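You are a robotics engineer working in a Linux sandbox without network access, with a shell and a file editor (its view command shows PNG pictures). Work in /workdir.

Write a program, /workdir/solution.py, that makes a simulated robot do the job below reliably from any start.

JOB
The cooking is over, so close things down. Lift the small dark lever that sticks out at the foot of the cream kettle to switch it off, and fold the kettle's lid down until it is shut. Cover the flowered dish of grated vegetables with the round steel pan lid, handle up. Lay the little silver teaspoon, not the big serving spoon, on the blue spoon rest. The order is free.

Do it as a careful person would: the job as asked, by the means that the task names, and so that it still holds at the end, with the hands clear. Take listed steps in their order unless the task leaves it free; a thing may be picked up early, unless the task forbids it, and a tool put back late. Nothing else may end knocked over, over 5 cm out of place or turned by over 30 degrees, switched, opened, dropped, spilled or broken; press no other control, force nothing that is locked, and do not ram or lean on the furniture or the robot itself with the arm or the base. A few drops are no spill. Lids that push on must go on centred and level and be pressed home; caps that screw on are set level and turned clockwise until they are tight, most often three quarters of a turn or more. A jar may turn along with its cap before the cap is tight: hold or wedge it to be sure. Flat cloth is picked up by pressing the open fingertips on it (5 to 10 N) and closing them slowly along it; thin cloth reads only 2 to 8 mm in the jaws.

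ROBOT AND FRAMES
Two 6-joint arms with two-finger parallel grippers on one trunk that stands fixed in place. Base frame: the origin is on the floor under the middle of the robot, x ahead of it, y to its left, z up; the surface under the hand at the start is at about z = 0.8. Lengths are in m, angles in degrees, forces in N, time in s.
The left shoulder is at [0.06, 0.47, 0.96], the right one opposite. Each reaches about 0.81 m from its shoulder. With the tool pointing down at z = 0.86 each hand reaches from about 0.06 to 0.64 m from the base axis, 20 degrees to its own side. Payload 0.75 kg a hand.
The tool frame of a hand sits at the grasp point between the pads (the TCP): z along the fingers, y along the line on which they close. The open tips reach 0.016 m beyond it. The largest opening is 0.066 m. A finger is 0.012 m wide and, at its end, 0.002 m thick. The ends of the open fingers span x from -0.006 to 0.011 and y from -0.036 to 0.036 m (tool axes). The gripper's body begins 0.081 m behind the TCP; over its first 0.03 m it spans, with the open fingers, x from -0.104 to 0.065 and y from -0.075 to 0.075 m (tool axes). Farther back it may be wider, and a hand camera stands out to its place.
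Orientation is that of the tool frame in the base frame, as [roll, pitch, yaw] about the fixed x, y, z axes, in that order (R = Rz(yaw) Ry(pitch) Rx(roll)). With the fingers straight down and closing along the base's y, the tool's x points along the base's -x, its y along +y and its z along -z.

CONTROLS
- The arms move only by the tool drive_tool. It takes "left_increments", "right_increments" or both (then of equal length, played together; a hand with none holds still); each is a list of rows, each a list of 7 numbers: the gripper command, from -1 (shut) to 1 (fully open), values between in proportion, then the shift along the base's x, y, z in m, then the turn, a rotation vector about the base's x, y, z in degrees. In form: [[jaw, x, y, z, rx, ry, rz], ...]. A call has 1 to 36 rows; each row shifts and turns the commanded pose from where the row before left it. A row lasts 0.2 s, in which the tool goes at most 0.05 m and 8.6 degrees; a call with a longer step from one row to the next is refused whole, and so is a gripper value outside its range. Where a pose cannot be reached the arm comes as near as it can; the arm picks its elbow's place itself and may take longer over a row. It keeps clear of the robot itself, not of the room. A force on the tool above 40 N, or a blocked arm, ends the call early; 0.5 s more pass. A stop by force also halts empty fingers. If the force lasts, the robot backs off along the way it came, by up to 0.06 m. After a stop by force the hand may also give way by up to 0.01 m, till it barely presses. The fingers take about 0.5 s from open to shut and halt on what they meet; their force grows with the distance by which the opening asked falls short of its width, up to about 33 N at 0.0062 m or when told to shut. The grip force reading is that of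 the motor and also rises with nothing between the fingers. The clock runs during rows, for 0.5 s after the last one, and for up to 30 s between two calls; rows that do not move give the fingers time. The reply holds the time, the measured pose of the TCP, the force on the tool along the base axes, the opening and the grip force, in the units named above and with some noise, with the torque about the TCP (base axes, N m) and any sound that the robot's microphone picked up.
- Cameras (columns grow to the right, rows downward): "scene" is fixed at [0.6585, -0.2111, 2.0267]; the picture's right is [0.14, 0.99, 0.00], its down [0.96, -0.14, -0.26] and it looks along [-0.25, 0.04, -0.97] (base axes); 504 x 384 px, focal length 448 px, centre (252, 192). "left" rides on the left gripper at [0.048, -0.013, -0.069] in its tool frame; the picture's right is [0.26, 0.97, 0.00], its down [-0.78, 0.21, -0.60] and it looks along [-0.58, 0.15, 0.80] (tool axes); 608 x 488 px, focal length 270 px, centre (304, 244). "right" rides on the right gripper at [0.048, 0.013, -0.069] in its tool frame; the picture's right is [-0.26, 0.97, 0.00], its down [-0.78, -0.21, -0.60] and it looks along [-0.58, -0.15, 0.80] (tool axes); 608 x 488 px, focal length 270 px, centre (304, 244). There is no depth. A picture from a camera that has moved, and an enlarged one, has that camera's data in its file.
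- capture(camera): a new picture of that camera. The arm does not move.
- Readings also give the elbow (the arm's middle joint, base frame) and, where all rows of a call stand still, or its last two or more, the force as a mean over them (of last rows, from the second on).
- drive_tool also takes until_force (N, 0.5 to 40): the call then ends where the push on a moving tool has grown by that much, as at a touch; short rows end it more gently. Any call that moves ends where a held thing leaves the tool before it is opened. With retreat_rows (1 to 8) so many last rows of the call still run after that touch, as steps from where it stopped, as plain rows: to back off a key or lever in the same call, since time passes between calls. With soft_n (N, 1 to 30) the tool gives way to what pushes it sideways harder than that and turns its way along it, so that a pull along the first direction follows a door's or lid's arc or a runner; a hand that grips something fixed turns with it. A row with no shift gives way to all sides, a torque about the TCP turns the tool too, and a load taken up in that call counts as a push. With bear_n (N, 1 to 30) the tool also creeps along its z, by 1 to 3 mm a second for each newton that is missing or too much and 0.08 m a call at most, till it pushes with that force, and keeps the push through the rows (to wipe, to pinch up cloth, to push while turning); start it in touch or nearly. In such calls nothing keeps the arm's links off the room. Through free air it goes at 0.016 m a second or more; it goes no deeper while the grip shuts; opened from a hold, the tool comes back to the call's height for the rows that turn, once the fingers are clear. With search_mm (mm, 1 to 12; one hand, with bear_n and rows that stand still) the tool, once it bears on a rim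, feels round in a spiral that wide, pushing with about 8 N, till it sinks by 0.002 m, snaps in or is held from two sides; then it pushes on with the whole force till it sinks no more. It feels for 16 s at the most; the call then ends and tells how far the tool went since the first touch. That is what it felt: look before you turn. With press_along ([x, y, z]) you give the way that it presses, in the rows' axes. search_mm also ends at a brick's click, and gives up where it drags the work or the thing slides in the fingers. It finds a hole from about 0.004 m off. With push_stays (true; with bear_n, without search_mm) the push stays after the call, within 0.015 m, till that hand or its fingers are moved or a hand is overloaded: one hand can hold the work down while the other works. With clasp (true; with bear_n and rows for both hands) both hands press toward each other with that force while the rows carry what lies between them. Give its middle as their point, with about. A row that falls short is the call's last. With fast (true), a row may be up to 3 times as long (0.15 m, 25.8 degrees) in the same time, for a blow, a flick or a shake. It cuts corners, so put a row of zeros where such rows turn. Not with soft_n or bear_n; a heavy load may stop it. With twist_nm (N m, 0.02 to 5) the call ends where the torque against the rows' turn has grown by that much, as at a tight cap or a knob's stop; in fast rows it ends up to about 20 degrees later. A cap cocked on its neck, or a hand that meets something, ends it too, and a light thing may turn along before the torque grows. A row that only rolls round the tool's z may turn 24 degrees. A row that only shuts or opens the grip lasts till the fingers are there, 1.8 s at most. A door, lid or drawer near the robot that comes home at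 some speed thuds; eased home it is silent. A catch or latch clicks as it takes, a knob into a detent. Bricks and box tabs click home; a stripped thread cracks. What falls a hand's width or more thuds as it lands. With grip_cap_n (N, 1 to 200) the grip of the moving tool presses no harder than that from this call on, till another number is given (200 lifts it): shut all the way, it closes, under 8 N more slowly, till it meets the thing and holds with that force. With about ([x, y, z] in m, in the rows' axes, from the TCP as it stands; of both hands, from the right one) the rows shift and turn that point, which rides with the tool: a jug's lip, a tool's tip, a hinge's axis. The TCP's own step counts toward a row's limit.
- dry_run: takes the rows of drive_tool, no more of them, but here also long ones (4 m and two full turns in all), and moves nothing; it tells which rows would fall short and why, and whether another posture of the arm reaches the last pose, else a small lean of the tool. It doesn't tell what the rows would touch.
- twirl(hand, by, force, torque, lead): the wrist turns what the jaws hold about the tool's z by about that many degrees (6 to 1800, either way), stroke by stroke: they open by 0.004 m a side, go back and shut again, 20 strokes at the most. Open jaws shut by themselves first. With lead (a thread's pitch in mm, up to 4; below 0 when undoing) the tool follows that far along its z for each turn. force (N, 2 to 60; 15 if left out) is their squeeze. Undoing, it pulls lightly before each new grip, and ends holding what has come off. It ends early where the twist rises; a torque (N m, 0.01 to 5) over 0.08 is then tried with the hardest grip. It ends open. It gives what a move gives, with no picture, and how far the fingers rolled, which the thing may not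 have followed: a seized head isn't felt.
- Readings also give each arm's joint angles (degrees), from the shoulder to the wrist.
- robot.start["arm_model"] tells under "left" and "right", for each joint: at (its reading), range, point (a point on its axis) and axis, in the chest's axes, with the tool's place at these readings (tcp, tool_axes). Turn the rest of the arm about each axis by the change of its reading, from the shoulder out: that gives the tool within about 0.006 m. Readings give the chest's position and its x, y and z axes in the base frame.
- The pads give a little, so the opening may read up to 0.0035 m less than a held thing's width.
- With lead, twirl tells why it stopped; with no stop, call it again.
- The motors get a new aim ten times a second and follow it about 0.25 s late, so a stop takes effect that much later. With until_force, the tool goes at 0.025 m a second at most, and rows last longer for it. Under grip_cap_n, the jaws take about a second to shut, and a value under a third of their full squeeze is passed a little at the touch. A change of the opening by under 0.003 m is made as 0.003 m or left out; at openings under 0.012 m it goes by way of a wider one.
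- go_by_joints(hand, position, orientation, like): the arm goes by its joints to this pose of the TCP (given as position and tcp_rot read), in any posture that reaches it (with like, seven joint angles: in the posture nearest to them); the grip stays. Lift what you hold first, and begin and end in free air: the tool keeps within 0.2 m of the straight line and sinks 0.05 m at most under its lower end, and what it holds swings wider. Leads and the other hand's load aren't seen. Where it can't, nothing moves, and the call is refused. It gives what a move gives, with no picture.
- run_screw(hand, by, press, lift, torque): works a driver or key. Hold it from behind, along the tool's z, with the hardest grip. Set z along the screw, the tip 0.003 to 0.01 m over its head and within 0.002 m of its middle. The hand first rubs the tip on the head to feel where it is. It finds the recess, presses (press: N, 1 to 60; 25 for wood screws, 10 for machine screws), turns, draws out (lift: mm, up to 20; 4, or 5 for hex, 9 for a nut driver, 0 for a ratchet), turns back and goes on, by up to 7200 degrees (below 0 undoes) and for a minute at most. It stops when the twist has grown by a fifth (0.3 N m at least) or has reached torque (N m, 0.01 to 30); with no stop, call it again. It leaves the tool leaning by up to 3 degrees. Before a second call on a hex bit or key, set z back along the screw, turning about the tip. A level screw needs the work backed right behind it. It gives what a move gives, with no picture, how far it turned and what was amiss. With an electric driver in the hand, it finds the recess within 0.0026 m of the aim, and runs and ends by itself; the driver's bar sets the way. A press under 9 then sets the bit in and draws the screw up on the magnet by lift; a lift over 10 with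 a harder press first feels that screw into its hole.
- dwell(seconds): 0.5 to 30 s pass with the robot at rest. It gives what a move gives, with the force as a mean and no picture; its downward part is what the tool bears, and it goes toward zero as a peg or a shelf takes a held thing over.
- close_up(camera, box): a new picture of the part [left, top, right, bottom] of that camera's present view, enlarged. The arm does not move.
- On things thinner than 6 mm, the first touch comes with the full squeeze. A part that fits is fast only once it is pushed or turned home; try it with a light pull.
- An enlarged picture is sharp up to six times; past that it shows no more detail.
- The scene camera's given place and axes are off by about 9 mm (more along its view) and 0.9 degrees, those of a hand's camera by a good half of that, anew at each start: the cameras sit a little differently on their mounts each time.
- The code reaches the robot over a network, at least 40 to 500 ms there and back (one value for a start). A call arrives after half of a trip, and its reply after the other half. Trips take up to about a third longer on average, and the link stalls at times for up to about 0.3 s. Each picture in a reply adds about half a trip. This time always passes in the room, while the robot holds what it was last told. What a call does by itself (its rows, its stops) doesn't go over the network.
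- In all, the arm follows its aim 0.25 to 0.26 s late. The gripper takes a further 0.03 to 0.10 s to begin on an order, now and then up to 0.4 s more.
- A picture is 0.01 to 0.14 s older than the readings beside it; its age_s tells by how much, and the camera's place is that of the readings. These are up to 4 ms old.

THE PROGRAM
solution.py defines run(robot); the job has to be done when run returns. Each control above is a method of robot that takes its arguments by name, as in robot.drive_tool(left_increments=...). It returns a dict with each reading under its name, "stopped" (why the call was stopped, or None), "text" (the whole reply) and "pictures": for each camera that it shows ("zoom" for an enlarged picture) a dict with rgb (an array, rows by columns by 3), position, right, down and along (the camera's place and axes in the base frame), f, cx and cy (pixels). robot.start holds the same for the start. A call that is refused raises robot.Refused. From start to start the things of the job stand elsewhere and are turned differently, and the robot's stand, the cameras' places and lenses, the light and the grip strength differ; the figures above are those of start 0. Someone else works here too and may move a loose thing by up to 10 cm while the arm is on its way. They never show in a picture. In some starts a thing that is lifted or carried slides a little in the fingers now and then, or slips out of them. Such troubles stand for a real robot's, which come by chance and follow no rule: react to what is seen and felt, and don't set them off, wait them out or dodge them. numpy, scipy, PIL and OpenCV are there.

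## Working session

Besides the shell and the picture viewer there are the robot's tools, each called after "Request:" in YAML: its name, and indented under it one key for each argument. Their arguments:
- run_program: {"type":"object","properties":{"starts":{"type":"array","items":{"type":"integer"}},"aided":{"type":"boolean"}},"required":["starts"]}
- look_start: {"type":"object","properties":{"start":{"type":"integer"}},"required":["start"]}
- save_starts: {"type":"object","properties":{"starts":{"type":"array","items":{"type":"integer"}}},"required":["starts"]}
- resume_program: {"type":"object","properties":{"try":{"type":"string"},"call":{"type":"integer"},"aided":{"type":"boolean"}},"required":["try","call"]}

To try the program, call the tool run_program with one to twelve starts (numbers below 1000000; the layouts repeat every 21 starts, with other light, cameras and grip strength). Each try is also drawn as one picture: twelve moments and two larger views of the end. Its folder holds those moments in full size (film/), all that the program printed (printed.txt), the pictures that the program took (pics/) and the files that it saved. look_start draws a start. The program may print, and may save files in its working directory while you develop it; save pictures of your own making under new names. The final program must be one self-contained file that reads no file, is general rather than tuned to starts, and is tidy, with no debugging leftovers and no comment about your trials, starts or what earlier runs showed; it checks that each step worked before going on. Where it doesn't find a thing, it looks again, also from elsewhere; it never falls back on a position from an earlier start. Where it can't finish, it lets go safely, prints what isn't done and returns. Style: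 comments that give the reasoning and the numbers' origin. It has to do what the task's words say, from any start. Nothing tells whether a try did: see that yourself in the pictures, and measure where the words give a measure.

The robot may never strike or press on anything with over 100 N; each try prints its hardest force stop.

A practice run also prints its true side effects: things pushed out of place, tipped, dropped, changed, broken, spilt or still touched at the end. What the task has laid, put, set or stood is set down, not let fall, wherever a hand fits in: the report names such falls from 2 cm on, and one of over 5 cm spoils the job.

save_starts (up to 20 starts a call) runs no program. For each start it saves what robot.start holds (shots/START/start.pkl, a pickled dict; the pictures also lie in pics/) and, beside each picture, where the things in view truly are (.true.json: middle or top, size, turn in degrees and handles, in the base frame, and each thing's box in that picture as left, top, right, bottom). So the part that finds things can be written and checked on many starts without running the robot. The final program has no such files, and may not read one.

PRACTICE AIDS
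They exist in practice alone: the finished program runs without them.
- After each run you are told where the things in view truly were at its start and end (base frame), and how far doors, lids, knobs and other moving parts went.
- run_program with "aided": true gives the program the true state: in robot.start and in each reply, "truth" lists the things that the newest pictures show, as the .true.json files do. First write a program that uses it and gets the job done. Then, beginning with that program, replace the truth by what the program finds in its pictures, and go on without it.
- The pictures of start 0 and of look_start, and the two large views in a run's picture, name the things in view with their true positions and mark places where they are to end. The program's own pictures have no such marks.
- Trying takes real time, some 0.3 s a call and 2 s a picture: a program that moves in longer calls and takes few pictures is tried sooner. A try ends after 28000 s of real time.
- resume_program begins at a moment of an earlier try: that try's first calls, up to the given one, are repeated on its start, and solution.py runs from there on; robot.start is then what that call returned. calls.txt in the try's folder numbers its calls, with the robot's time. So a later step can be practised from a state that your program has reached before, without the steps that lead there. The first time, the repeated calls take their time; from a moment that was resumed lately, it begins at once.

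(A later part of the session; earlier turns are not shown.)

```bash
cd /workdir && cat dev/src/40_find.py dev/src/42_solid.py dev/src/45_kettle.py
```

```text
# ---------------------------------------------------------------- colours

def hues(view):
    """Brightness, ln(red / green) and ln(green / blue) of each pixel.

    The ratios hardly change with the light.  Wood has about 0.45 and 0.4, steel and white
    china 0 to 0.15 in both, the rest -0.5 and -0.6, the vegetables 0.15 and 1.2.
    """
    red, green, blue = np.moveaxis(blur(view.rgb, 0.6) + 6, -1, 0)
    return np.maximum(np.maximum(red, green), blue), np.log(red / green), np.log(green / blue)


def ramp(values, none, full):
    return np.clip((values - none) / (full - none), 0, 1)


def greyness(view):
    _, warm, _ = hues(view)
    return ramp(warm, 0.4, 0.05) * ramp(warm, -0.4, -0.1)


def blueness(view):
    _, warm, yellow = hues(view)
    return ramp(warm + yellow, 0.3, -0.6)


def yellowness(view):
    _, warm, yellow = hues(view)
    return ramp(yellow - 2 * np.abs(warm), 0.1, 0.6)


def whiteness(view):
    bright, warm, yellow = hues(view)
    return ramp(bright, 80, 130) * ramp(warm, 0.35, 0.18) * ramp(np.abs(yellow), 0.6, 0.35)


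def blackness(view):
    bright, warm, _ = hues(view)
    return ramp(bright, 125, 85) * ramp(np.abs(warm), 0.35, 0.15)


def paleness(view):
    """Pale, bare wood, which has about 0.1 and 0.3."""
    bright, warm, yellow = hues(view)
    return ramp(bright, 90, 140) * ramp(warm, 0.35, 0.2) * ramp(np.abs(yellow - 0.38), 0.3, 0.15)


# ---------------------------------------------------------------- flat things, by their outline

class Sighted:
    """Where a thing is: the middle of its foot, its yaw, and how well it fitted (0 to 1)."""

    def __init__(self, place, yaw=0.0, size=1.0):
        self.place, self.yaw, self.size = np.array(place, float), float(yaw), size
        self.score = 0.0

    def points(self, own):
        """Points given in the thing's own axes, in the map."""
        return self.place + self.size * np.asarray(own, float) @ turn(np.radians(self.yaw) * UP).T

    def pose(self, own):
        """A pose of the hand given in the thing's own axes, in the map."""
        lean = turn(np.radians(self.yaw) * UP)[:2, :2] @ own[3:5]
        return np.r_[self.points(own[:3]), lean, own[5] + self.yaw]


def climb(score, guess, strides, is_round=False):
    """The best pose near a guess, by score(thing, stride), in ever smaller strides (m).

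    A round thing has no yaw to fit; its size is fitted instead, as the map's scale is up
    to 2.5 % off.
    """
    def posed(v):
        place = guess.place + [v[0] / 1000, v[1] / 1000, 0]
        if is_round:
            return Sighted(place, guess.yaw, 1 + 0.03 * np.tanh(v[2] / 3))
        return Sighted(place, guess.yaw + v[2])

    best = np.zeros(3)
    for stride in strides:
        start = best + 700 * stride * np.eye(4, 3, -1)
        best = minimize(lambda v: -score(posed(v), stride), best, method='Nelder-Mead',
                        options=dict(initial_simplex=start, xatol=0.1, fatol=1e-3, maxfev=150)).x
    return posed(best)


class Outline:
    """The rim of a thing that is the same on both sides of its x axis.

    It fits where the measure of its colour is high just inside and low just outside.
    """

    def __init__(self, stations, colour, neck=None, slant=0.0):
        """'stations' are (x, half width, height) from end to end; 'slant' is dz/dy.

        A thing without a neck is round; else handle and bowl, which meet at x = neck,
        must both fit: the bars of a trivet make good handles.
        """
        side = np.array(stations, float)
        run = np.r_[0, np.cumsum(np.linalg.norm(np.diff(side[:, :2], axis=0), axis=1))]
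        even = (np.arange(50) + 0.5) / 50 * run[-1]
        side = np.column_stack([np.interp(even, run, column) for column in side.T])
        normals = np.cross(UP, np.gradient(side, axis=0))
        normals /= np.linalg.norm(normals, axis=1, keepdims=True)
        self.edge = np.vstack([side, side * [1, -1, 1]])
        self.edge[:, 2] += slant * self.edge[:, 1]
        self.normals = np.vstack([normals, normals * [1, -1, 1]])
        self.colour, self.is_round = colour, neck is None
        x = self.edge[:, 0]
        self.parts = np.array([np.isfinite(x)] if self.is_round else [x < neck, x >= neck])

    def pairs(self, width):
        """Points that far inside and outside the rim, but never past the middle line."""
        inward = np.minimum(width, np.abs(self.edge[:, 1:2] / self.normals[:, 1:2]))
        return self.edge - inward * self.normals, self.edge + width * self.normals

    def layers(self, view):
        return self.colour(view)[..., None]

    def steps(self, inner, outer, seen):
        return np.mean(inner - outer, 0)[:, 0], seen

    def contrast(self, view, layers, thing, width, partly):
        """Mean step across the rim; it falls off where too little of it is in view.

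        Steps of three widths make a peak at the best fit, where one would make a plateau.
        """
        points = thing.points([self.pairs(share * width) for share in (0.4, 0.7, 1)])
        points = points.swapaxes(0, 1).reshape(6, -1, 3)
        inner, outer = view.sample(layers, points).reshape(2, 3, len(self.edge), -1)
        steps, seen = self.steps(inner, outer, view.sees(points).all(0))
        if partly:
            return float(np.sum(steps * seen) / max(seen.sum(), 0.25 * len(seen)))
        means = self.parts @ (steps * seen) / np.maximum(self.parts @ (1.0 * seen), 0.6 * self.parts.sum(1))
        return float(np.prod(np.maximum(means, 1e-3)) ** (1 / len(means)))

    def fit(self, view, guess, layers=None, partly=False):
        """The best fit near a guess, scored across up to 0.004 m each way."""
        layers = self.layers(view) if layers is None else layers
        found = climb(lambda thing, width: self.contrast(view, layers, thing, width, partly),
                      guess, (0.008, 0.004, 0.002), self.is_round)
        found.score = self.contrast(view, layers, found, 0.004, partly)
        return found

    def sift(self, flat):
        return flat[..., 0]

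    def search(self, view, centre, reach, count=4, partly=False):
        """The likeliest places, best first, within that reach of a centre at foot height."""
        layers = self.layers(view)
        step, height = 0.002, self.edge[:, 2].mean()
        half = int(np.abs(self.edge[:, :2]).max() / step) + 5
        raster = grid(centre + height * UP, np.add(reach, half * step), step)
        seen = view.sees(raster).astype(np.float32)
        flat = self.sift(view.sample(layers, raster).reshape(seen.shape + (-1,))) * seen
        # What is hidden is filled in from its surroundings, so that it makes no edges.
        flat = blur(np.where(seen > 0, flat, blur(flat, 6) / np.maximum(blur(seen, 6), 0.01)), 0.8)
        yaws = np.arange(0, 1 if self.is_round else 360, 4)
        scores = np.ones((len(yaws),) + tuple(np.array(flat.shape) - 2 * half), np.float32)
        for (which, yaw), part in itertools.product(enumerate(yaws), self.parts):
            kernel = np.zeros((2 * half + 1,) * 2, np.float32)
            for sign, own in zip((1, -1), self.pairs(0.005)):
                cells = np.int32(np.round(Sighted(np.zeros(3), yaw).points(own[part]) / step)) + half
                np.add.at(kernel, (cells[:, 0], cells[:, 1]), sign)
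            scores[which] *= np.maximum(cv2.matchTemplate(flat, kernel, cv2.TM_CCORR), 0)
        found = []
        for _ in range(count):
            which, row, column = np.unravel_index(scores.argmax(), scores.shape)
            guess = Sighted(raster[row + half, column + half] - height * UP, yaws[which])
            found.append(self.fit(view, guess, layers, partly))
            alike = np.abs(wrap(yaws - guess.yaw)) < 30
            scores[alike, max(row - 10, 0):row + 11, max(column - 10, 0):column + 11] = -1
        return sorted(found, key=lambda thing: -thing.score)


class Slender(Outline):
    """A thin steel thing: it must stand out on both sides at once, as no mere edge does.

    Glare turns the wood as grey as steel, so a step in brightness counts as well.
    """

    def layers(self, view):
        bright, warm, yellow = hues(view)
        return np.dstack([self.colour(view), warm / 0.3, yellow / 0.4, np.log(bright) / 0.9])

    def steps(self, inner, outer, seen):
        steps = np.mean(np.sqrt(inner[..., 0]) * np.tanh(np.linalg.norm((inner - outer)[..., 1:], axis=-1)), 0)
        steps, seen = steps.reshape(2, -1), seen.reshape(2, -1)
        steps = np.where(seen, steps, 0.7 * steps[::-1])
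        # The better side counts a little, for a spoon that lies along the counter's edge.
        return np.tile(0.8 * steps.min(0) + 0.2 * steps.max(0), 2), np.tile(seen.any(0), 2)

    def sift(self, flat):
        """Grey that is narrower than 0.04 m, and grey that glitters."""
        grey, light = flat[..., 0].copy(), flat[..., 3].copy()
        disc = cv2.getStructuringElement(cv2.MORPH_ELLIPSE, (21, 21))
        glitter = np.tanh(5 * blur(np.abs(light - cv2.medianBlur(light, 5)), 1.2))
        return cv2.morphologyEx(grey, cv2.MORPH_TOPHAT, disc) + 2 * grey * glitter


def arc(centre, length, width, height, first=180, last=0):
    """Stations along half an ellipse, or part of it."""
    return [(centre + length * np.cos(a), width * np.sin(a), height)
            for a in np.radians(np.linspace(first, last, 25))]


# Shapes as triangulated from pictures, from the middle of each thing's foot; x points to the
# bowl of the spoon and of the rest.  At 0.14 m the outline fits no serving spoon.  The rest
# has a round bottom and lies tipped by 8 degrees.
SPOON = Slender(arc(-0.066, 0.004, 0.0047, 0.002, 180, 90)
                + [(-0.043, 0.0045, 0.0025), (-0.006, 0.0029, 0.0096), (0.012, 0.0023, 0.013),
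                   (0.021, 0.0027, 0.013)] + arc(0.046, 0.0235, 0.0145, 0.0097, 165, 0),
                greyness, neck=0.023)
REST = Outline(arc(-0.086, 0.023, 0.0238, 0.0105, 180, 90) + [(-0.012, 0.0245, 0.0147)]
               + arc(0.05, 0.0595, 0.0475, 0.018, 145, 0), blueness, neck=0.0, slant=0.14)
DISH_RADIUS, DISH_HEIGHT, LID_RADIUS = 0.0875, 0.048, 0.0825
ON_DISH = 0.045              # the lid's foot, where the dish's flared wall is as wide as it
DISH = Outline(arc(0, DISH_RADIUS, DISH_RADIUS, DISH_HEIGHT), whiteness)
LID = Outline(arc(0, LID_RADIUS, LID_RADIUS, 0.005), greyness)
KETTLE_BASE = Outline(arc(0, 0.09, 0.09, 0.012), blackness)
# The wooden spoon stands in the pot, so its handle reaches out high above the counter.
STIRRER = Outline(arc(-0.092, 0.008, 0.008, 0.255, 180, 90) + [(0.072, 0.0065, 0.152), (0.1, 0.02, 0.135)],
                  paleness, neck=-0.02)
STRAP = np.array([(x, 0, np.interp(abs(x), [0.025, 0.047], [0.033, 0.012]))
                  for x in np.linspace(-0.055, 0.055, 45)])


def strap_direction(view, lid):
    """(yaw, strength) of the lid's strap handle: a line of sharp edges on smooth steel."""
    size = view.focal * 0.001 / np.linalg.norm(lid.place - view.place)
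    light = np.log(hues(view)[0] + 15)
    sharp = np.abs(blur(light, 0.6 * size) - blur(light, 2.5 * size))
    sharp = np.minimum(sharp / 0.15, 1) * ramp(yellowness(view), 0.3, 0)
    strip = STRAP + np.linspace(-0.005, 0.005, 7)[:, None, None] * [0, 1, 0]
    yaws = np.arange(0, 180)
    points = np.array([Sighted(lid.place, yaw).points(strip).reshape(-1, 3) for yaw in yaws])
    seen = view.sees(points)
    strengths = np.sum(view.sample(sharp, points) * seen, 1) / np.maximum(seen.sum(1), 100)
    return yaws[strengths.argmax()], strengths.max() - np.median(strengths)


def find_grooves(view, centre, reach):
    """The lid by the two dark grooves near its rim, which show on any ground.

    The lid scores 0.24 or more, the open dish 0.06.
    """
    light = np.log(view.rgb.max(-1) + 15)
    rings = np.array([circle(0.005 * UP, 0.0735 + off, 60) for off in (-0.0042, -0.002, 0, 0.002, 0.0042)])
    lids = [Sighted(place, 0, size) for place in grid(centre, reach, 0.001).reshape(-1, 3)
            for size in (0.985, 1, 1.015)]
    for lid in lids:
        points = lid.place + lid.size * rings
        seen, tones = view.sees(points).all(0), view.sample(light, points)
        depths = np.tanh((np.minimum(tones[:-2:2], tones[2::2]) - tones[1::2]) / 0.1).mean(0)
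        lid.score = np.sum(np.maximum(depths, -0.25) * seen) / max(seen.sum(), 20)
    return best_of(lids, 0.15)


def share(view, measure, thing, radius, own_centre):
    """Mean of a measure over what is in view of a level disc on a thing."""
    points = thing.points(np.vstack([circle(np.array(own_centre), radius * r, 30) for r in (0.3, 0.6, 0.9)]))
    seen = view.sees(points)
    return float(np.sum(view.sample(measure, points) * seen) / max(seen.sum(), 10))


def best_of(things, least):
    """The thing with the best score, or None if that is under the least that will do."""
    best = max(things, key=lambda thing: thing.score)
    return best if best.score >= least else None


def find_spoon(view, centre, reach):
    """The teaspoon scores 0.5 or more.

    Bars and cords fit its outline half as well, but they have no bowl that is all steel
    (greyness 0.9 or more) and has a highlight (175 or more, 1.7 times its middle tone).
    """
    bright, grey = hues(view)[0], greyness(view)
    bowl = np.vstack([circle(np.array([0.046, 0, 0.007]), r, 30) for r in (0.003, 0.006, 0.009, 0.011)])
    found = SPOON.search(view, centre, reach, 8)
    for spoon in found:
        tone, highlight = np.percentile(view.sample(bright, spoon.points(bowl)), [50, 95]) + 1
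        spoon.score *= (ramp(view.sample(grey, spoon.points(bowl)).mean(), 0.45, 0.8)
                        * ramp(highlight, 80, 140) * ramp(highlight / tone, 1.15, 1.5))
    return best_of(found, 0.38)


def find_rest(view, centre, reach):
    return best_of(REST.search(view, centre, reach, 2), 0.55)


def find_stirrer(view, centre, reach):
    return best_of(STIRRER.search(view, centre, reach), 0.4)


def find_dish(view, centre, reach):
    """Of the white dishes, the one with the yellow shreds in it."""
    found, yellow = DISH.search(view, centre, reach), yellowness(view)
    for dish in found:
        dish.score *= ramp(share(view, yellow, dish, 0.04, (0, 0, 0.025)), 0.1, 0.5)
    return best_of(found, 0.55)


def find_lid(view, centre, reach):
    """The steel disc with a strap across it; its yaw is that of the strap."""
    found = LID.search(view, centre, reach, 3)
    for lid in found:
        lid.yaw, strength = strap_direction(view, lid)
        lid.score *= ramp(strength, 0.05, 0.22)
    return best_of(found, 0.4)


# ---------------------------------------------------------------- solids, as points on their surface

def lathe(*profile, spacing=0.005):
    """A round body with this profile of (radius, height)."""
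    rings = []
    for a, b in zip(np.array(profile), np.array(profile)[1:]):
        for radius, z in np.linspace(a, b, int(np.linalg.norm(b - a) / spacing) + 2):
            rings.append(circle(z * UP, radius, int(2 * np.pi * radius / spacing) + 1))
    return np.vstack(rings)


def rod(a, b, radius):
    """A rod with round ends."""
    way = np.subtract(b, a)
    length = np.linalg.norm(way)
    tube = lathe((0, -radius), (0.7 * radius, -0.7 * radius), (radius, 0), (radius, length),
                 (0.7 * radius, length + 0.7 * radius), (0, length + radius))
    tilt = np.arccos(way[2] / length) * heading(bearing(way) + 90)
    return a + tube @ turn(tilt).T


def block(low, high, spacing=0.005):
    lines = [np.linspace(a, b, int((b - a) / spacing) + 2) for a, b in zip(low, high)]
    points = np.array(list(itertools.product(*lines)))
    return points[np.any((points == low) | (points == high), 1)]


def filled(outline):
    return np.vstack([outline.edge * [1, part, 1] for part in (0, 0.25, 0.5, 0.75, 1)])


SOLIDS = {
    'spoon': SPOON.edge,
    'rest': np.vstack([filled(REST), REST.edge]),
    'dish': lathe((0.045, 0), (DISH_RADIUS, 0.05), (0, 0.05)),
    'stirrer': rod([-0.098, 0, 0.258], [0.1, 0, 0.135], 0.015),
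    'lid': np.vstack([lathe((LID_RADIUS, 0), (LID_RADIUS, 0.005), (0, 0.015)), STRAP]),
}
# The gripper within the task's bounds: the fingers' rail, a camera block on either side of
# it and the motors up to the wrist, in the tool's axes.
GRIPPER_PARTS = [block((-0.035, -0.075, -0.111), (0.035, 0.075, -0.081), 0.012),
                 block((-0.104, -0.027, -0.127), (-0.035, 0.027, -0.081), 0.012),
                 block((0.035, -0.008, -0.111), (0.065, 0.034, -0.064), 0.012),
                 lathe((0.04, -0.111), (0.04, -0.24), (0, -0.245), spacing=0.018)]
GRIPPER = np.vstack(GRIPPER_PARTS)
FOREARM_RADIUS = 0.045


def fingers(opening):
    """The fingers are wedges, as in finger_edges."""
    return np.array([(x, side * (opening / 2 + y), TIP[2] - back)
                     for back in np.arange(0, 0.09, 0.006) for side in (-1, 1)
                     for x in np.linspace(-0.0006 - 0.36 * back, 0.0092 + 0.203 * back, 3)
                     for y in (0, min(0.0024 + 0.43 * back, 0.035))])


def hand_solid(opening):
    """The whole hand, from its tips."""
    return np.vstack([fingers(opening), GRIPPER]) - TIP


# ---------------------------------------------------------------- the kettle

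# The kettle as triangulated from pictures: from the middle of its foot, x to the spout.
LEVER_BEARING = 120
LAMP = 0.109 * heading(LEVER_BEARING) + 0.033 * UP      # in the middle of the lever's paddle
LEVER = np.vstack([block((0.098, -0.013, 0.026), (0.124, 0.013, 0.033)),
                   block((0.078, -0.004, 0.031), (0.098, 0.004, 0.037))]
                  ) @ turn(np.radians(LEVER_BEARING) * UP).T
HINGE = np.array([-0.062, 0.0, 0.215])
WIDE_OPEN = 82
BASE = lathe((0.0895, 0), (0.0895, 0.022), (0.078, 0.027))
BODY = lathe((0.078, 0.027), (0.061, 0.212))
MOUTH = np.vstack([lathe((0.061, 0.212), (0, 0.212)), rod([0.05, 0, 0.2], [0.078, 0, 0.206], 0.007)])
GRIP_LINE = [(-0.075, 0, 0.06), (-0.114, 0, 0.06), (-0.129, 0, 0.08), (-0.124, 0, 0.17),
             (-0.105, 0, 0.195), (-0.065, 0, 0.198)]
GRIP = [rod(a, b, 0.011) for a, b in zip(GRIP_LINE, GRIP_LINE[1:])]
FLAP = lathe((0, 0.213), (0.06, 0.213), (0.06, 0.219), (0, 0.226))
FLAP = FLAP[FLAP[:, 0] < 0.048]
KNOB = lathe((0.004, 0.225), (0.011, 0.237), (0, 0.244)) + [0.013, 0, 0]


def swung(points, angle):
    """Points of the shut kettle lid, with the lid open by that angle."""
    return HINGE + (points - HINGE) @ turn([0, -np.radians(angle), 0]).T


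def kettle_parts(is_open):
    """The kettle's convex parts from the bottom up, each with its colour.

    The mouth is black, steel or white with steam, so any grey will do there.
    """
    black, cream, grey = np.eye(3)
    lid = [(swung(part, WIDE_OPEN * is_open), black if is_open else grey) for part in (FLAP, KNOB)]
    return ([(BASE, black), (LEVER, black), (BODY, cream), (MOUTH, grey)]
            + [(part, black) for part in GRIP] + lid)


def kettle_match(view, layers, kettle, parts):
    """How much of a drawing of the kettle from above has the right colour, less how much has not."""
    hulls = [(view.project(kettle.points(part)), colour) for part, colour in parts]
    every = np.vstack([hull for hull, _ in hulls])
    low = np.clip(np.int32(every.min(0)) - 1, 0, np.array(layers.shape[1::-1]) - 2)
    high = np.maximum(np.int32(every.max(0)), low) + 2
    window = layers[low[1]:high[1], low[0]:high[0]]
    drawing = np.zeros(window.shape, np.uint8)
    for hull, colour in hulls:
        cv2.fillConvexPoly(drawing, cv2.convexHull(np.int32(16 * (hull - low))), colour, shift=4)
    # A kettle covers about 0.035 m2 of the counter.
    full = 0.035 * (view.focal / np.linalg.norm(view.place - kettle.place)) ** 2
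    return float(np.sum(drawing * window)) / full


def corners(parts):
    """The parts with only as many of their points as a drawing needs."""
    ways = lathe(*[(0.012 * np.sin(a), 0.012 * np.cos(a)) for a in np.linspace(0, np.pi, 5)])
    ways = np.vstack([ways, circle(0.3 * UP, 1, 24), circle(-0.3 * UP, 1, 24)])
    return [(part[np.unique(np.argmax(part @ ways.T, 0))], colour) for part, colour in parts]


def knob_shows(view, kettle):
    """Whether the lid's knob is where the shut lid has it: a dark ring round a lighter top."""
    light = np.log(view.rgb.max(-1) + 15)
    rings = np.array([circle(np.zeros(3), radius, 24) for radius in (0.006, 0.011, 0.0125, 0.018)])
    depths = []
    for place in grid(kettle.points([0.013, 0, 0.237]), 0.008, 0.001).reshape(-1, 3):
        top, *ring, lid = view.sample(light, place + rings)
        depths.append(np.mean(np.tanh((np.minimum(top, lid) - np.min(ring, 0)) / 0.15)))
    mark('knob', depth=max(depths))  # DEV
    return max(depths) > 0.42                          # shut gives 0.55 to 1, open about 0


def find_kettle(view, centre, reach, maybe_shut):
    """The kettle in a view from above; 'is_open' tells of its lid, which rests wide open or shut."""
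    layers = 2 * np.dstack([blackness(view), whiteness(view), greyness(view)]) - 1
    layers *= view.free[..., None] * np.float32([1, 1, 0.5])
    guesses = [Sighted(base.place, yaw) for base in KETTLE_BASE.search(view, centre, reach, 5)
               for yaw in range(0, 360, 12)]
    for is_open in (False, True) if maybe_shut else (True,):
        match = functools.partial(kettle_match, view, layers, parts=corners(kettle_parts(is_open)))
        kettle = climb(lambda thing, _: match(thing), max(guesses, key=match), (0.008, 0.003))
        kettle.score, kettle.is_open = match(kettle), is_open
        if is_open or knob_shows(view, kettle):
            return best_of([kettle], 0.35)             # a kettle scores 0.5 to 0.85


def find_lamp(view, kettle):
    """Where the lever's lamp shines, or None: it is 100 or more brighter than all round it."""
    raster = grid(kettle.points(LAMP), 0.03, 0.0005)
    light = view.sample(view.rgb[..., 2], raster) * view.sees(raster)
    ring = cv2.circle(np.zeros((41, 41), np.uint8), (20, 20), 18, 1, 2)
    dot = (blur(light, 2.5) - cv2.dilate(blur(light, 1), ring))[24:-24, 24:-24]
    mark('lamp', dot=dot.max(), view=view)  # DEV
    if dot.max() < 50:
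        return None
    return raster[24:-24, 24:-24][dot > 0.7 * dot.max()].mean(0)
```

```bash
cd /workdir && cat dev/src/50_job.py
```

```text
# ---------------------------------------------------------------- the workplace

# The part of the counter that the right arm can work on, and a pose from which the arm
# hides none of it from the scene camera.
MIDDLE, EXTENT = np.array([0.52, -0.22, TOP]), (0.34, 0.52)
ASIDE = hand_pose([0.2, -0.7, 1.08], -45)
STAND = block((0.13, -0.6, 0.83), (0.17, 0.4, 0.835), 0.01)      # front edge of the robot's table
ROOMY = 0.025                                # clearance that is wanted on the way
NEEDED = ('kettle', 'dish', 'lid', 'rest', 'spoon')
# Over the emptier end of the counter; between them every joint turns by 15 degrees or more.
POSTURES = (hand_pose([0.33, -0.56, 0.97], 10, 5), hand_pose([0.40, -0.42, 0.94], -70, 20, 0),
            hand_pose([0.36, -0.42, 0.93], 75, 15, 0), hand_pose([0.30, -0.25, 0.97], 40, 15))
# Where the hand camera looks for what the scene camera has missed.  The first are higher
# than the open kettle, which may be the missing thing.
LOOKOUTS = [hand_pose([x, y, z], yaw) for x, y, z, yaw in (
    (0.25, -0.42, 1.16, 0), (0.28, -0.08, 1.16, 30), (0.5, -0.25, 1.16, 10), (0.48, -0.3, 1.0, 30),
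    (0.22, -0.06, 0.98, 30), (0.22, -0.24, 0.98, 10), (0.24, -0.45, 0.98, 0))]


def blank(view, mask, solid):
    """Set a mask to 0 where a convex solid shows in the view."""
    cv2.fillConvexPoly(mask, cv2.convexHull(np.int32(view.project(solid))), 0)


def find_clutter(view, solids):
    """Points on whatever stands on the counter besides the known solids.

    One picture tells no heights.  Small things (a sponge) are taken as 0.035 m high,
    large ones (the hob) as 0.09 m, which is what they measure from the side.
    """
    step = 0.005
    raster = grid(MIDDLE + 0.01 * UP, np.add(EXTENT, 0.05), step)
    unknown = view.free.copy()
    for solid in solids:
        blank(view, unknown, solid)
    bare = np.uint8(view.sample(wood(view), raster) > 0.3)
    # The counter begins at its front edge; before that lies the floor.
    counter = np.zeros_like(bare)
    boards = cv2.findNonZero(cv2.morphologyEx(bare, cv2.MORPH_OPEN, np.ones((7, 7))))
    if boards is not None:
        cv2.fillConvexPoly(counter, cv2.convexHull(np.vstack([boards, boards + [0, len(bare)]])), 1)
    other = cv2.erode(counter, np.ones((3, 3))) & (1 - bare) & (view.sample(unknown, raster) > 0.99)
    other = cv2.morphologyEx(other, cv2.MORPH_OPEN, np.ones((5, 5)))
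    count, labels = cv2.connectedComponents(other)
    warm, heights = view.sample(hues(view)[1], raster), np.zeros(other.shape)
    for label in range(1, count):
        blob = np.uint8(labels == label)
        wider = cv2.dilate(blob, np.ones((5, 5))) > 0
        # Glare also greys the wood, but it fades out gently, where a thing has an edge.
        if np.percentile(warm[wider & (blob == 0)], 75) - np.median(warm[blob > 0]) > 0.2:
            if blob.sum() * step ** 2 < 0.012:
                heights[blob > 0] = 0.035
            else:
                heights[cv2.dilate(blob, np.ones((9, 9))) > 0] = 0.09        # knobs stand out by 0.02 m
    return np.vstack([raster[heights >= z] + (z - 0.01) * UP for z in (0.005, 0.02, 0.035, 0.055, 0.075, 0.09)])


def roomiest(options, rooms, enough, least=0.003):
    """The first option with enough room, else the roomiest; rooms(option) yields its clearances."""
    best = None
    for option in options:
        found = enough
        for room in rooms(option):
            found = min(found, room)
            if found <= least:
                break
        else:
            best, least = option, found
            if least >= enough:
                break
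    if best is None:
        raise Trouble('the hand finds no room')
    mark('room', room=float(least))  # DEV
    return best


class Workplace:
    """What is where, and how the hand gets about without touching it."""

    def __init__(self, robot):
        self.robot = robot
        self.arm = Arm(robot)
        self.things = {}
        self.clutter = np.zeros((0, 3))
        self.load = np.zeros((0, 3))          # the carried thing, from the tips in tool axes
        self.way_back = []                    # poses by which it can be put down again
        self.map = self.view = None
        self.missing = set(NEEDED)
        self.lever_lifted = self.flap_pushed = False
        self.attempt = 0                      # how often the present step has been tried before

    # -- keeping clear

    def solids(self, *but):
        """The convex parts of all things but the named ones."""
        return [thing.points(part) for name, thing in self.things.items() if name not in but
                for part in ([SOLIDS[name]] if name != 'kettle' else
                             [part for part, _ in kettle_parts(thing.is_open)])]

    def obstacles(self, *but):
        return cKDTree(np.vstack([self.arm.in_map(STAND), self.clutter] + self.solids(*but)))

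    def room(self, poses, obstacles, ends=(), opening=None, load=None):
        """How far hand, load and forearm stay from the obstacles on a way; -1 if out of reach.

        Close to 'ends', poses at which a way has to begin or end, it can't be much roomier
        than they are; that is not held against it.
        """
        arm, rows = self.arm, between([poses[0], *poses], 0.075)
        route = arm.route(rows)
        if route is None:
            return -1.0
        solid = np.vstack([hand_solid(arm.opening if opening is None else opening),
                           self.load if load is None else load])
        least = 0.04
        for pose, joints in zip(rows, route):
            axes = hand_axes(pose)
            room = min(obstacles.query(pose[:3] + solid @ axes.T, distance_upper_bound=0.04)[0].min(),
                       obstacles.query(np.linspace(*arm.bones(joints)[1:], 8))[0].min() - FOREARM_RADIUS,
                       # The counter's height is known twice as well as the obstacles' places.
                       2 * ((GRIPPER - TIP) @ axes[2] + pose[2] - TOP).min(),
                       # A straight elbow or wrist can't follow, which counts as a lack of room.
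                       (np.degrees(joints[2]) - 25) / 1600, (np.degrees(joints[4]) - 5) / 700)
            if all(room < there - 0.004 + 0.2 * np.linalg.norm((pose - end) * ([1] * 3 + [0.002] * 3))
                   for end, there in ends):
                least = min(least, room)
        return least

    def way(self, start, goal, obstacles, **hand):
        """The shortest way between two poses that is roomy, else the roomiest."""
        ends = [(pose, self.room([pose], obstacles, **hand)) for pose in (start, goal)]
        if ends[1][1] == -1:
            raise Trouble('the place is out of reach')
        # It may leave either end upward, toward the shoulder or away from it.
        stops = [shifted(pose, rise * UP + inward * heading(bearing(self.arm.chain.shoulder - pose[:3])))
                 for pose in (start, goal) for rise in (0, 0.025, 0.08, 0.2) for inward in (0, 0.08, 0.16, -0.06)]
        last, loaded = len(stops) // 2, len(hand.get('load', self.load)) > 0

        @functools.lru_cache(None)
        def leg(a, b):
            return self.room([stops[a], stops[b]], obstacles, ends, **hand)

        def rooms(pair):
            if loaded:
                # What slips from the fingers should not fall far, so height counts against a way.
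                yield 0.0155 - 0.05 * (max(stops[i][2] for i in pair) - max(start[2], goal[2]))
            yield from (leg(0, pair[0]), leg(pair[1], last))
            yield leg(*pair)

        def length(pair):
            places = np.array([stops[i][:3] for i in (0, *pair, last)]) * [1, 1, 3]
            return np.linalg.norm(np.diff(places, axis=0), axis=1).sum()

        pairs = sorted(itertools.product(range(last), range(last, 2 * last)), key=length)
        a, b = roomiest(pairs, rooms, 0.014 if loaded else ROOMY, 0.005)
        return [stops[i] for i in dict.fromkeys((a, b, last)) if i]

    def travel(self, goal, but=(), speed=0.15, within=None):
        self.arm.move(*self.way(self.arm.pose, goal, self.obstacles(*but)), speed=speed, within=within)

    def visit(self, goal):
        """Whether the hand got to a pose that can be done without."""
        try:
            self.travel(goal)
        except Trouble:
            return False
        return True

    # -- looking

    def from_above(self, centre, reach, detail=0.0008):
        """The scene camera's view, with what the arm hides masked out."""
        view = scene_view(self.robot, centre, reach, detail)
        shoulder, elbow, wrist = self.arm.bones(self.arm.joints)
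        tip, axes = self.arm.placed(self.arm.joints)
        for part in GRIPPER_PARTS + [fingers(self.arm.opening)]:
            blank(view, view.free, tip + (part - TIP) @ axes.T)
        for a, b in ((shoulder, elbow), (elbow, wrist)):
            blank(view, view.free, rod(a, b, FOREARM_RADIUS + 0.01))
        return view

    def find(self, names, view, centre, reach):
        """Look for these things in a view, and strike those that it shows off the missing ones."""
        finders = {'kettle': functools.partial(find_kettle, maybe_shut=self.flap_pushed),
                   'dish': find_dish, 'lid': find_lid, 'rest': find_rest, 'stirrer': find_stirrer,
                   'spoon': lambda view, *where: find_spoon(self.open_ground(view), *where)}
        for name, finder in finders.items():
            found = name in names and finder(view, centre, reach)
            if found:
                self.things[name] = found
                self.missing.discard(name)

    def open_ground(self, view):
        """The view without what kettle and dish hide, and what is beyond the arm's 0.81 m."""
        view = copy.copy(view)
        within = np.zeros_like(view.free)
        ground = grid(MIDDLE, np.add(EXTENT, 0.08), 0.02).reshape(-1, 3)
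        ground = ground[(np.linalg.norm(ground - self.arm.chain.shoulder, axis=1) < 0.81)
                        & ((ground - view.place) @ view.axes[:, 2] > 0.05)]
        cv2.fillConvexPoly(within, cv2.convexHull(np.int32(view.project(ground))), 1)
        view.free = view.free * within
        for solid in self.solids('spoon', 'rest', 'lid', 'stirrer', *self.missing):
            blank(view, view.free, solid)
        return view

    def survey(self):
        """With the arm aside, find all things from above."""
        view = self.view = scene_view(self.robot, MIDDLE, EXTENT, 0.0011)
        self.missing = set(NEEDED)
        self.find(self.missing | {'stirrer'}, view, MIDDLE, EXTENT)
        if 'dish' in self.missing and 'dish' in self.things:
            dish = DISH.search(view, self.things['dish'].place, 0.11, 2)[0]
            lid = find_grooves(view, dish.place + ON_DISH * UP, 0.03)
            if lid:
                lid.yaw = strap_direction(view, lid)[0]
                self.things.update(dish=dish, lid=lid)
                self.missing -= {'dish', 'lid'}
        self.clutter = find_clutter(view, self.solids('stirrer'))
        if self.map is None:
            self.map = CounterMap([view], MIDDLE, np.add(EXTENT, 0.06))
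        mark('survey', view=view, things=copy.deepcopy(self.things), missing=set(self.missing), errors=self.arm.errors)  # DEV

    def seek(self):
        """Look for the missing things with the hand camera, from one place after another."""
        if self.missing:
            self.arm.set_opening(FULL_OPENING)
        for pose in LOOKOUTS:
            if not self.missing or 'kettle' in self.missing and pose[2] < 1.15:
                break
            if self.visit(pose):
                view = self.look()
                self.find(self.missing.copy(), view, at_height(pose, TOP) + 0.08 * heading(pose[5]), 0.25)
                mark('seek', view=view, things=copy.deepcopy(self.things), missing=set(self.missing))  # DEV
                self.clutter = find_clutter(self.view, self.solids('stirrer'))

    def place_view(self, joints, view):
        """Refine the calibration with a hand camera's view; returns it at its best pose."""
        arm = self.arm
        known = len(arm.sightings)
        match, seen, information = self.map.locate(
            view.moved(*arm.camera(joints)), *((8, 0.07) if known == 0 else (4, 0.03) if known < 3 else (0, 0)))
        # A true match correlates at 0.7 to 0.95, a false one under 0.6.
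        mark('match', match=float(match))  # DEV
        if match > 0.7:
            arm.learn(joints, seen, information)
        return view.moved(*arm.camera(joints))

    def look(self):
        return self.place_view(self.arm.joints, self.arm.picture())

    def calibrate(self):
        """Look at the counter from unlike postures, till three or more views match the map."""
        arm = self.arm
        for nudge in ([0, 0, 0], [0.02, -0.05, 0.03], [-0.03, 0.03, 0.05]):
            shots = []
            for pose in POSTURES:
                if self.visit(shifted(pose, nudge)):
                    shots.append((arm.joints, arm.picture()))
            if len(shots) > 1 and not arm.sightings:
                arm.mount = find_mount([view for _, view in shots], arm.lens, arm.opening)
            for shot in shots:
                self.place_view(*shot)
            if len(arm.sightings) >= 3:
                return
        raise Trouble('the hand camera does not find its place over the counter')
```

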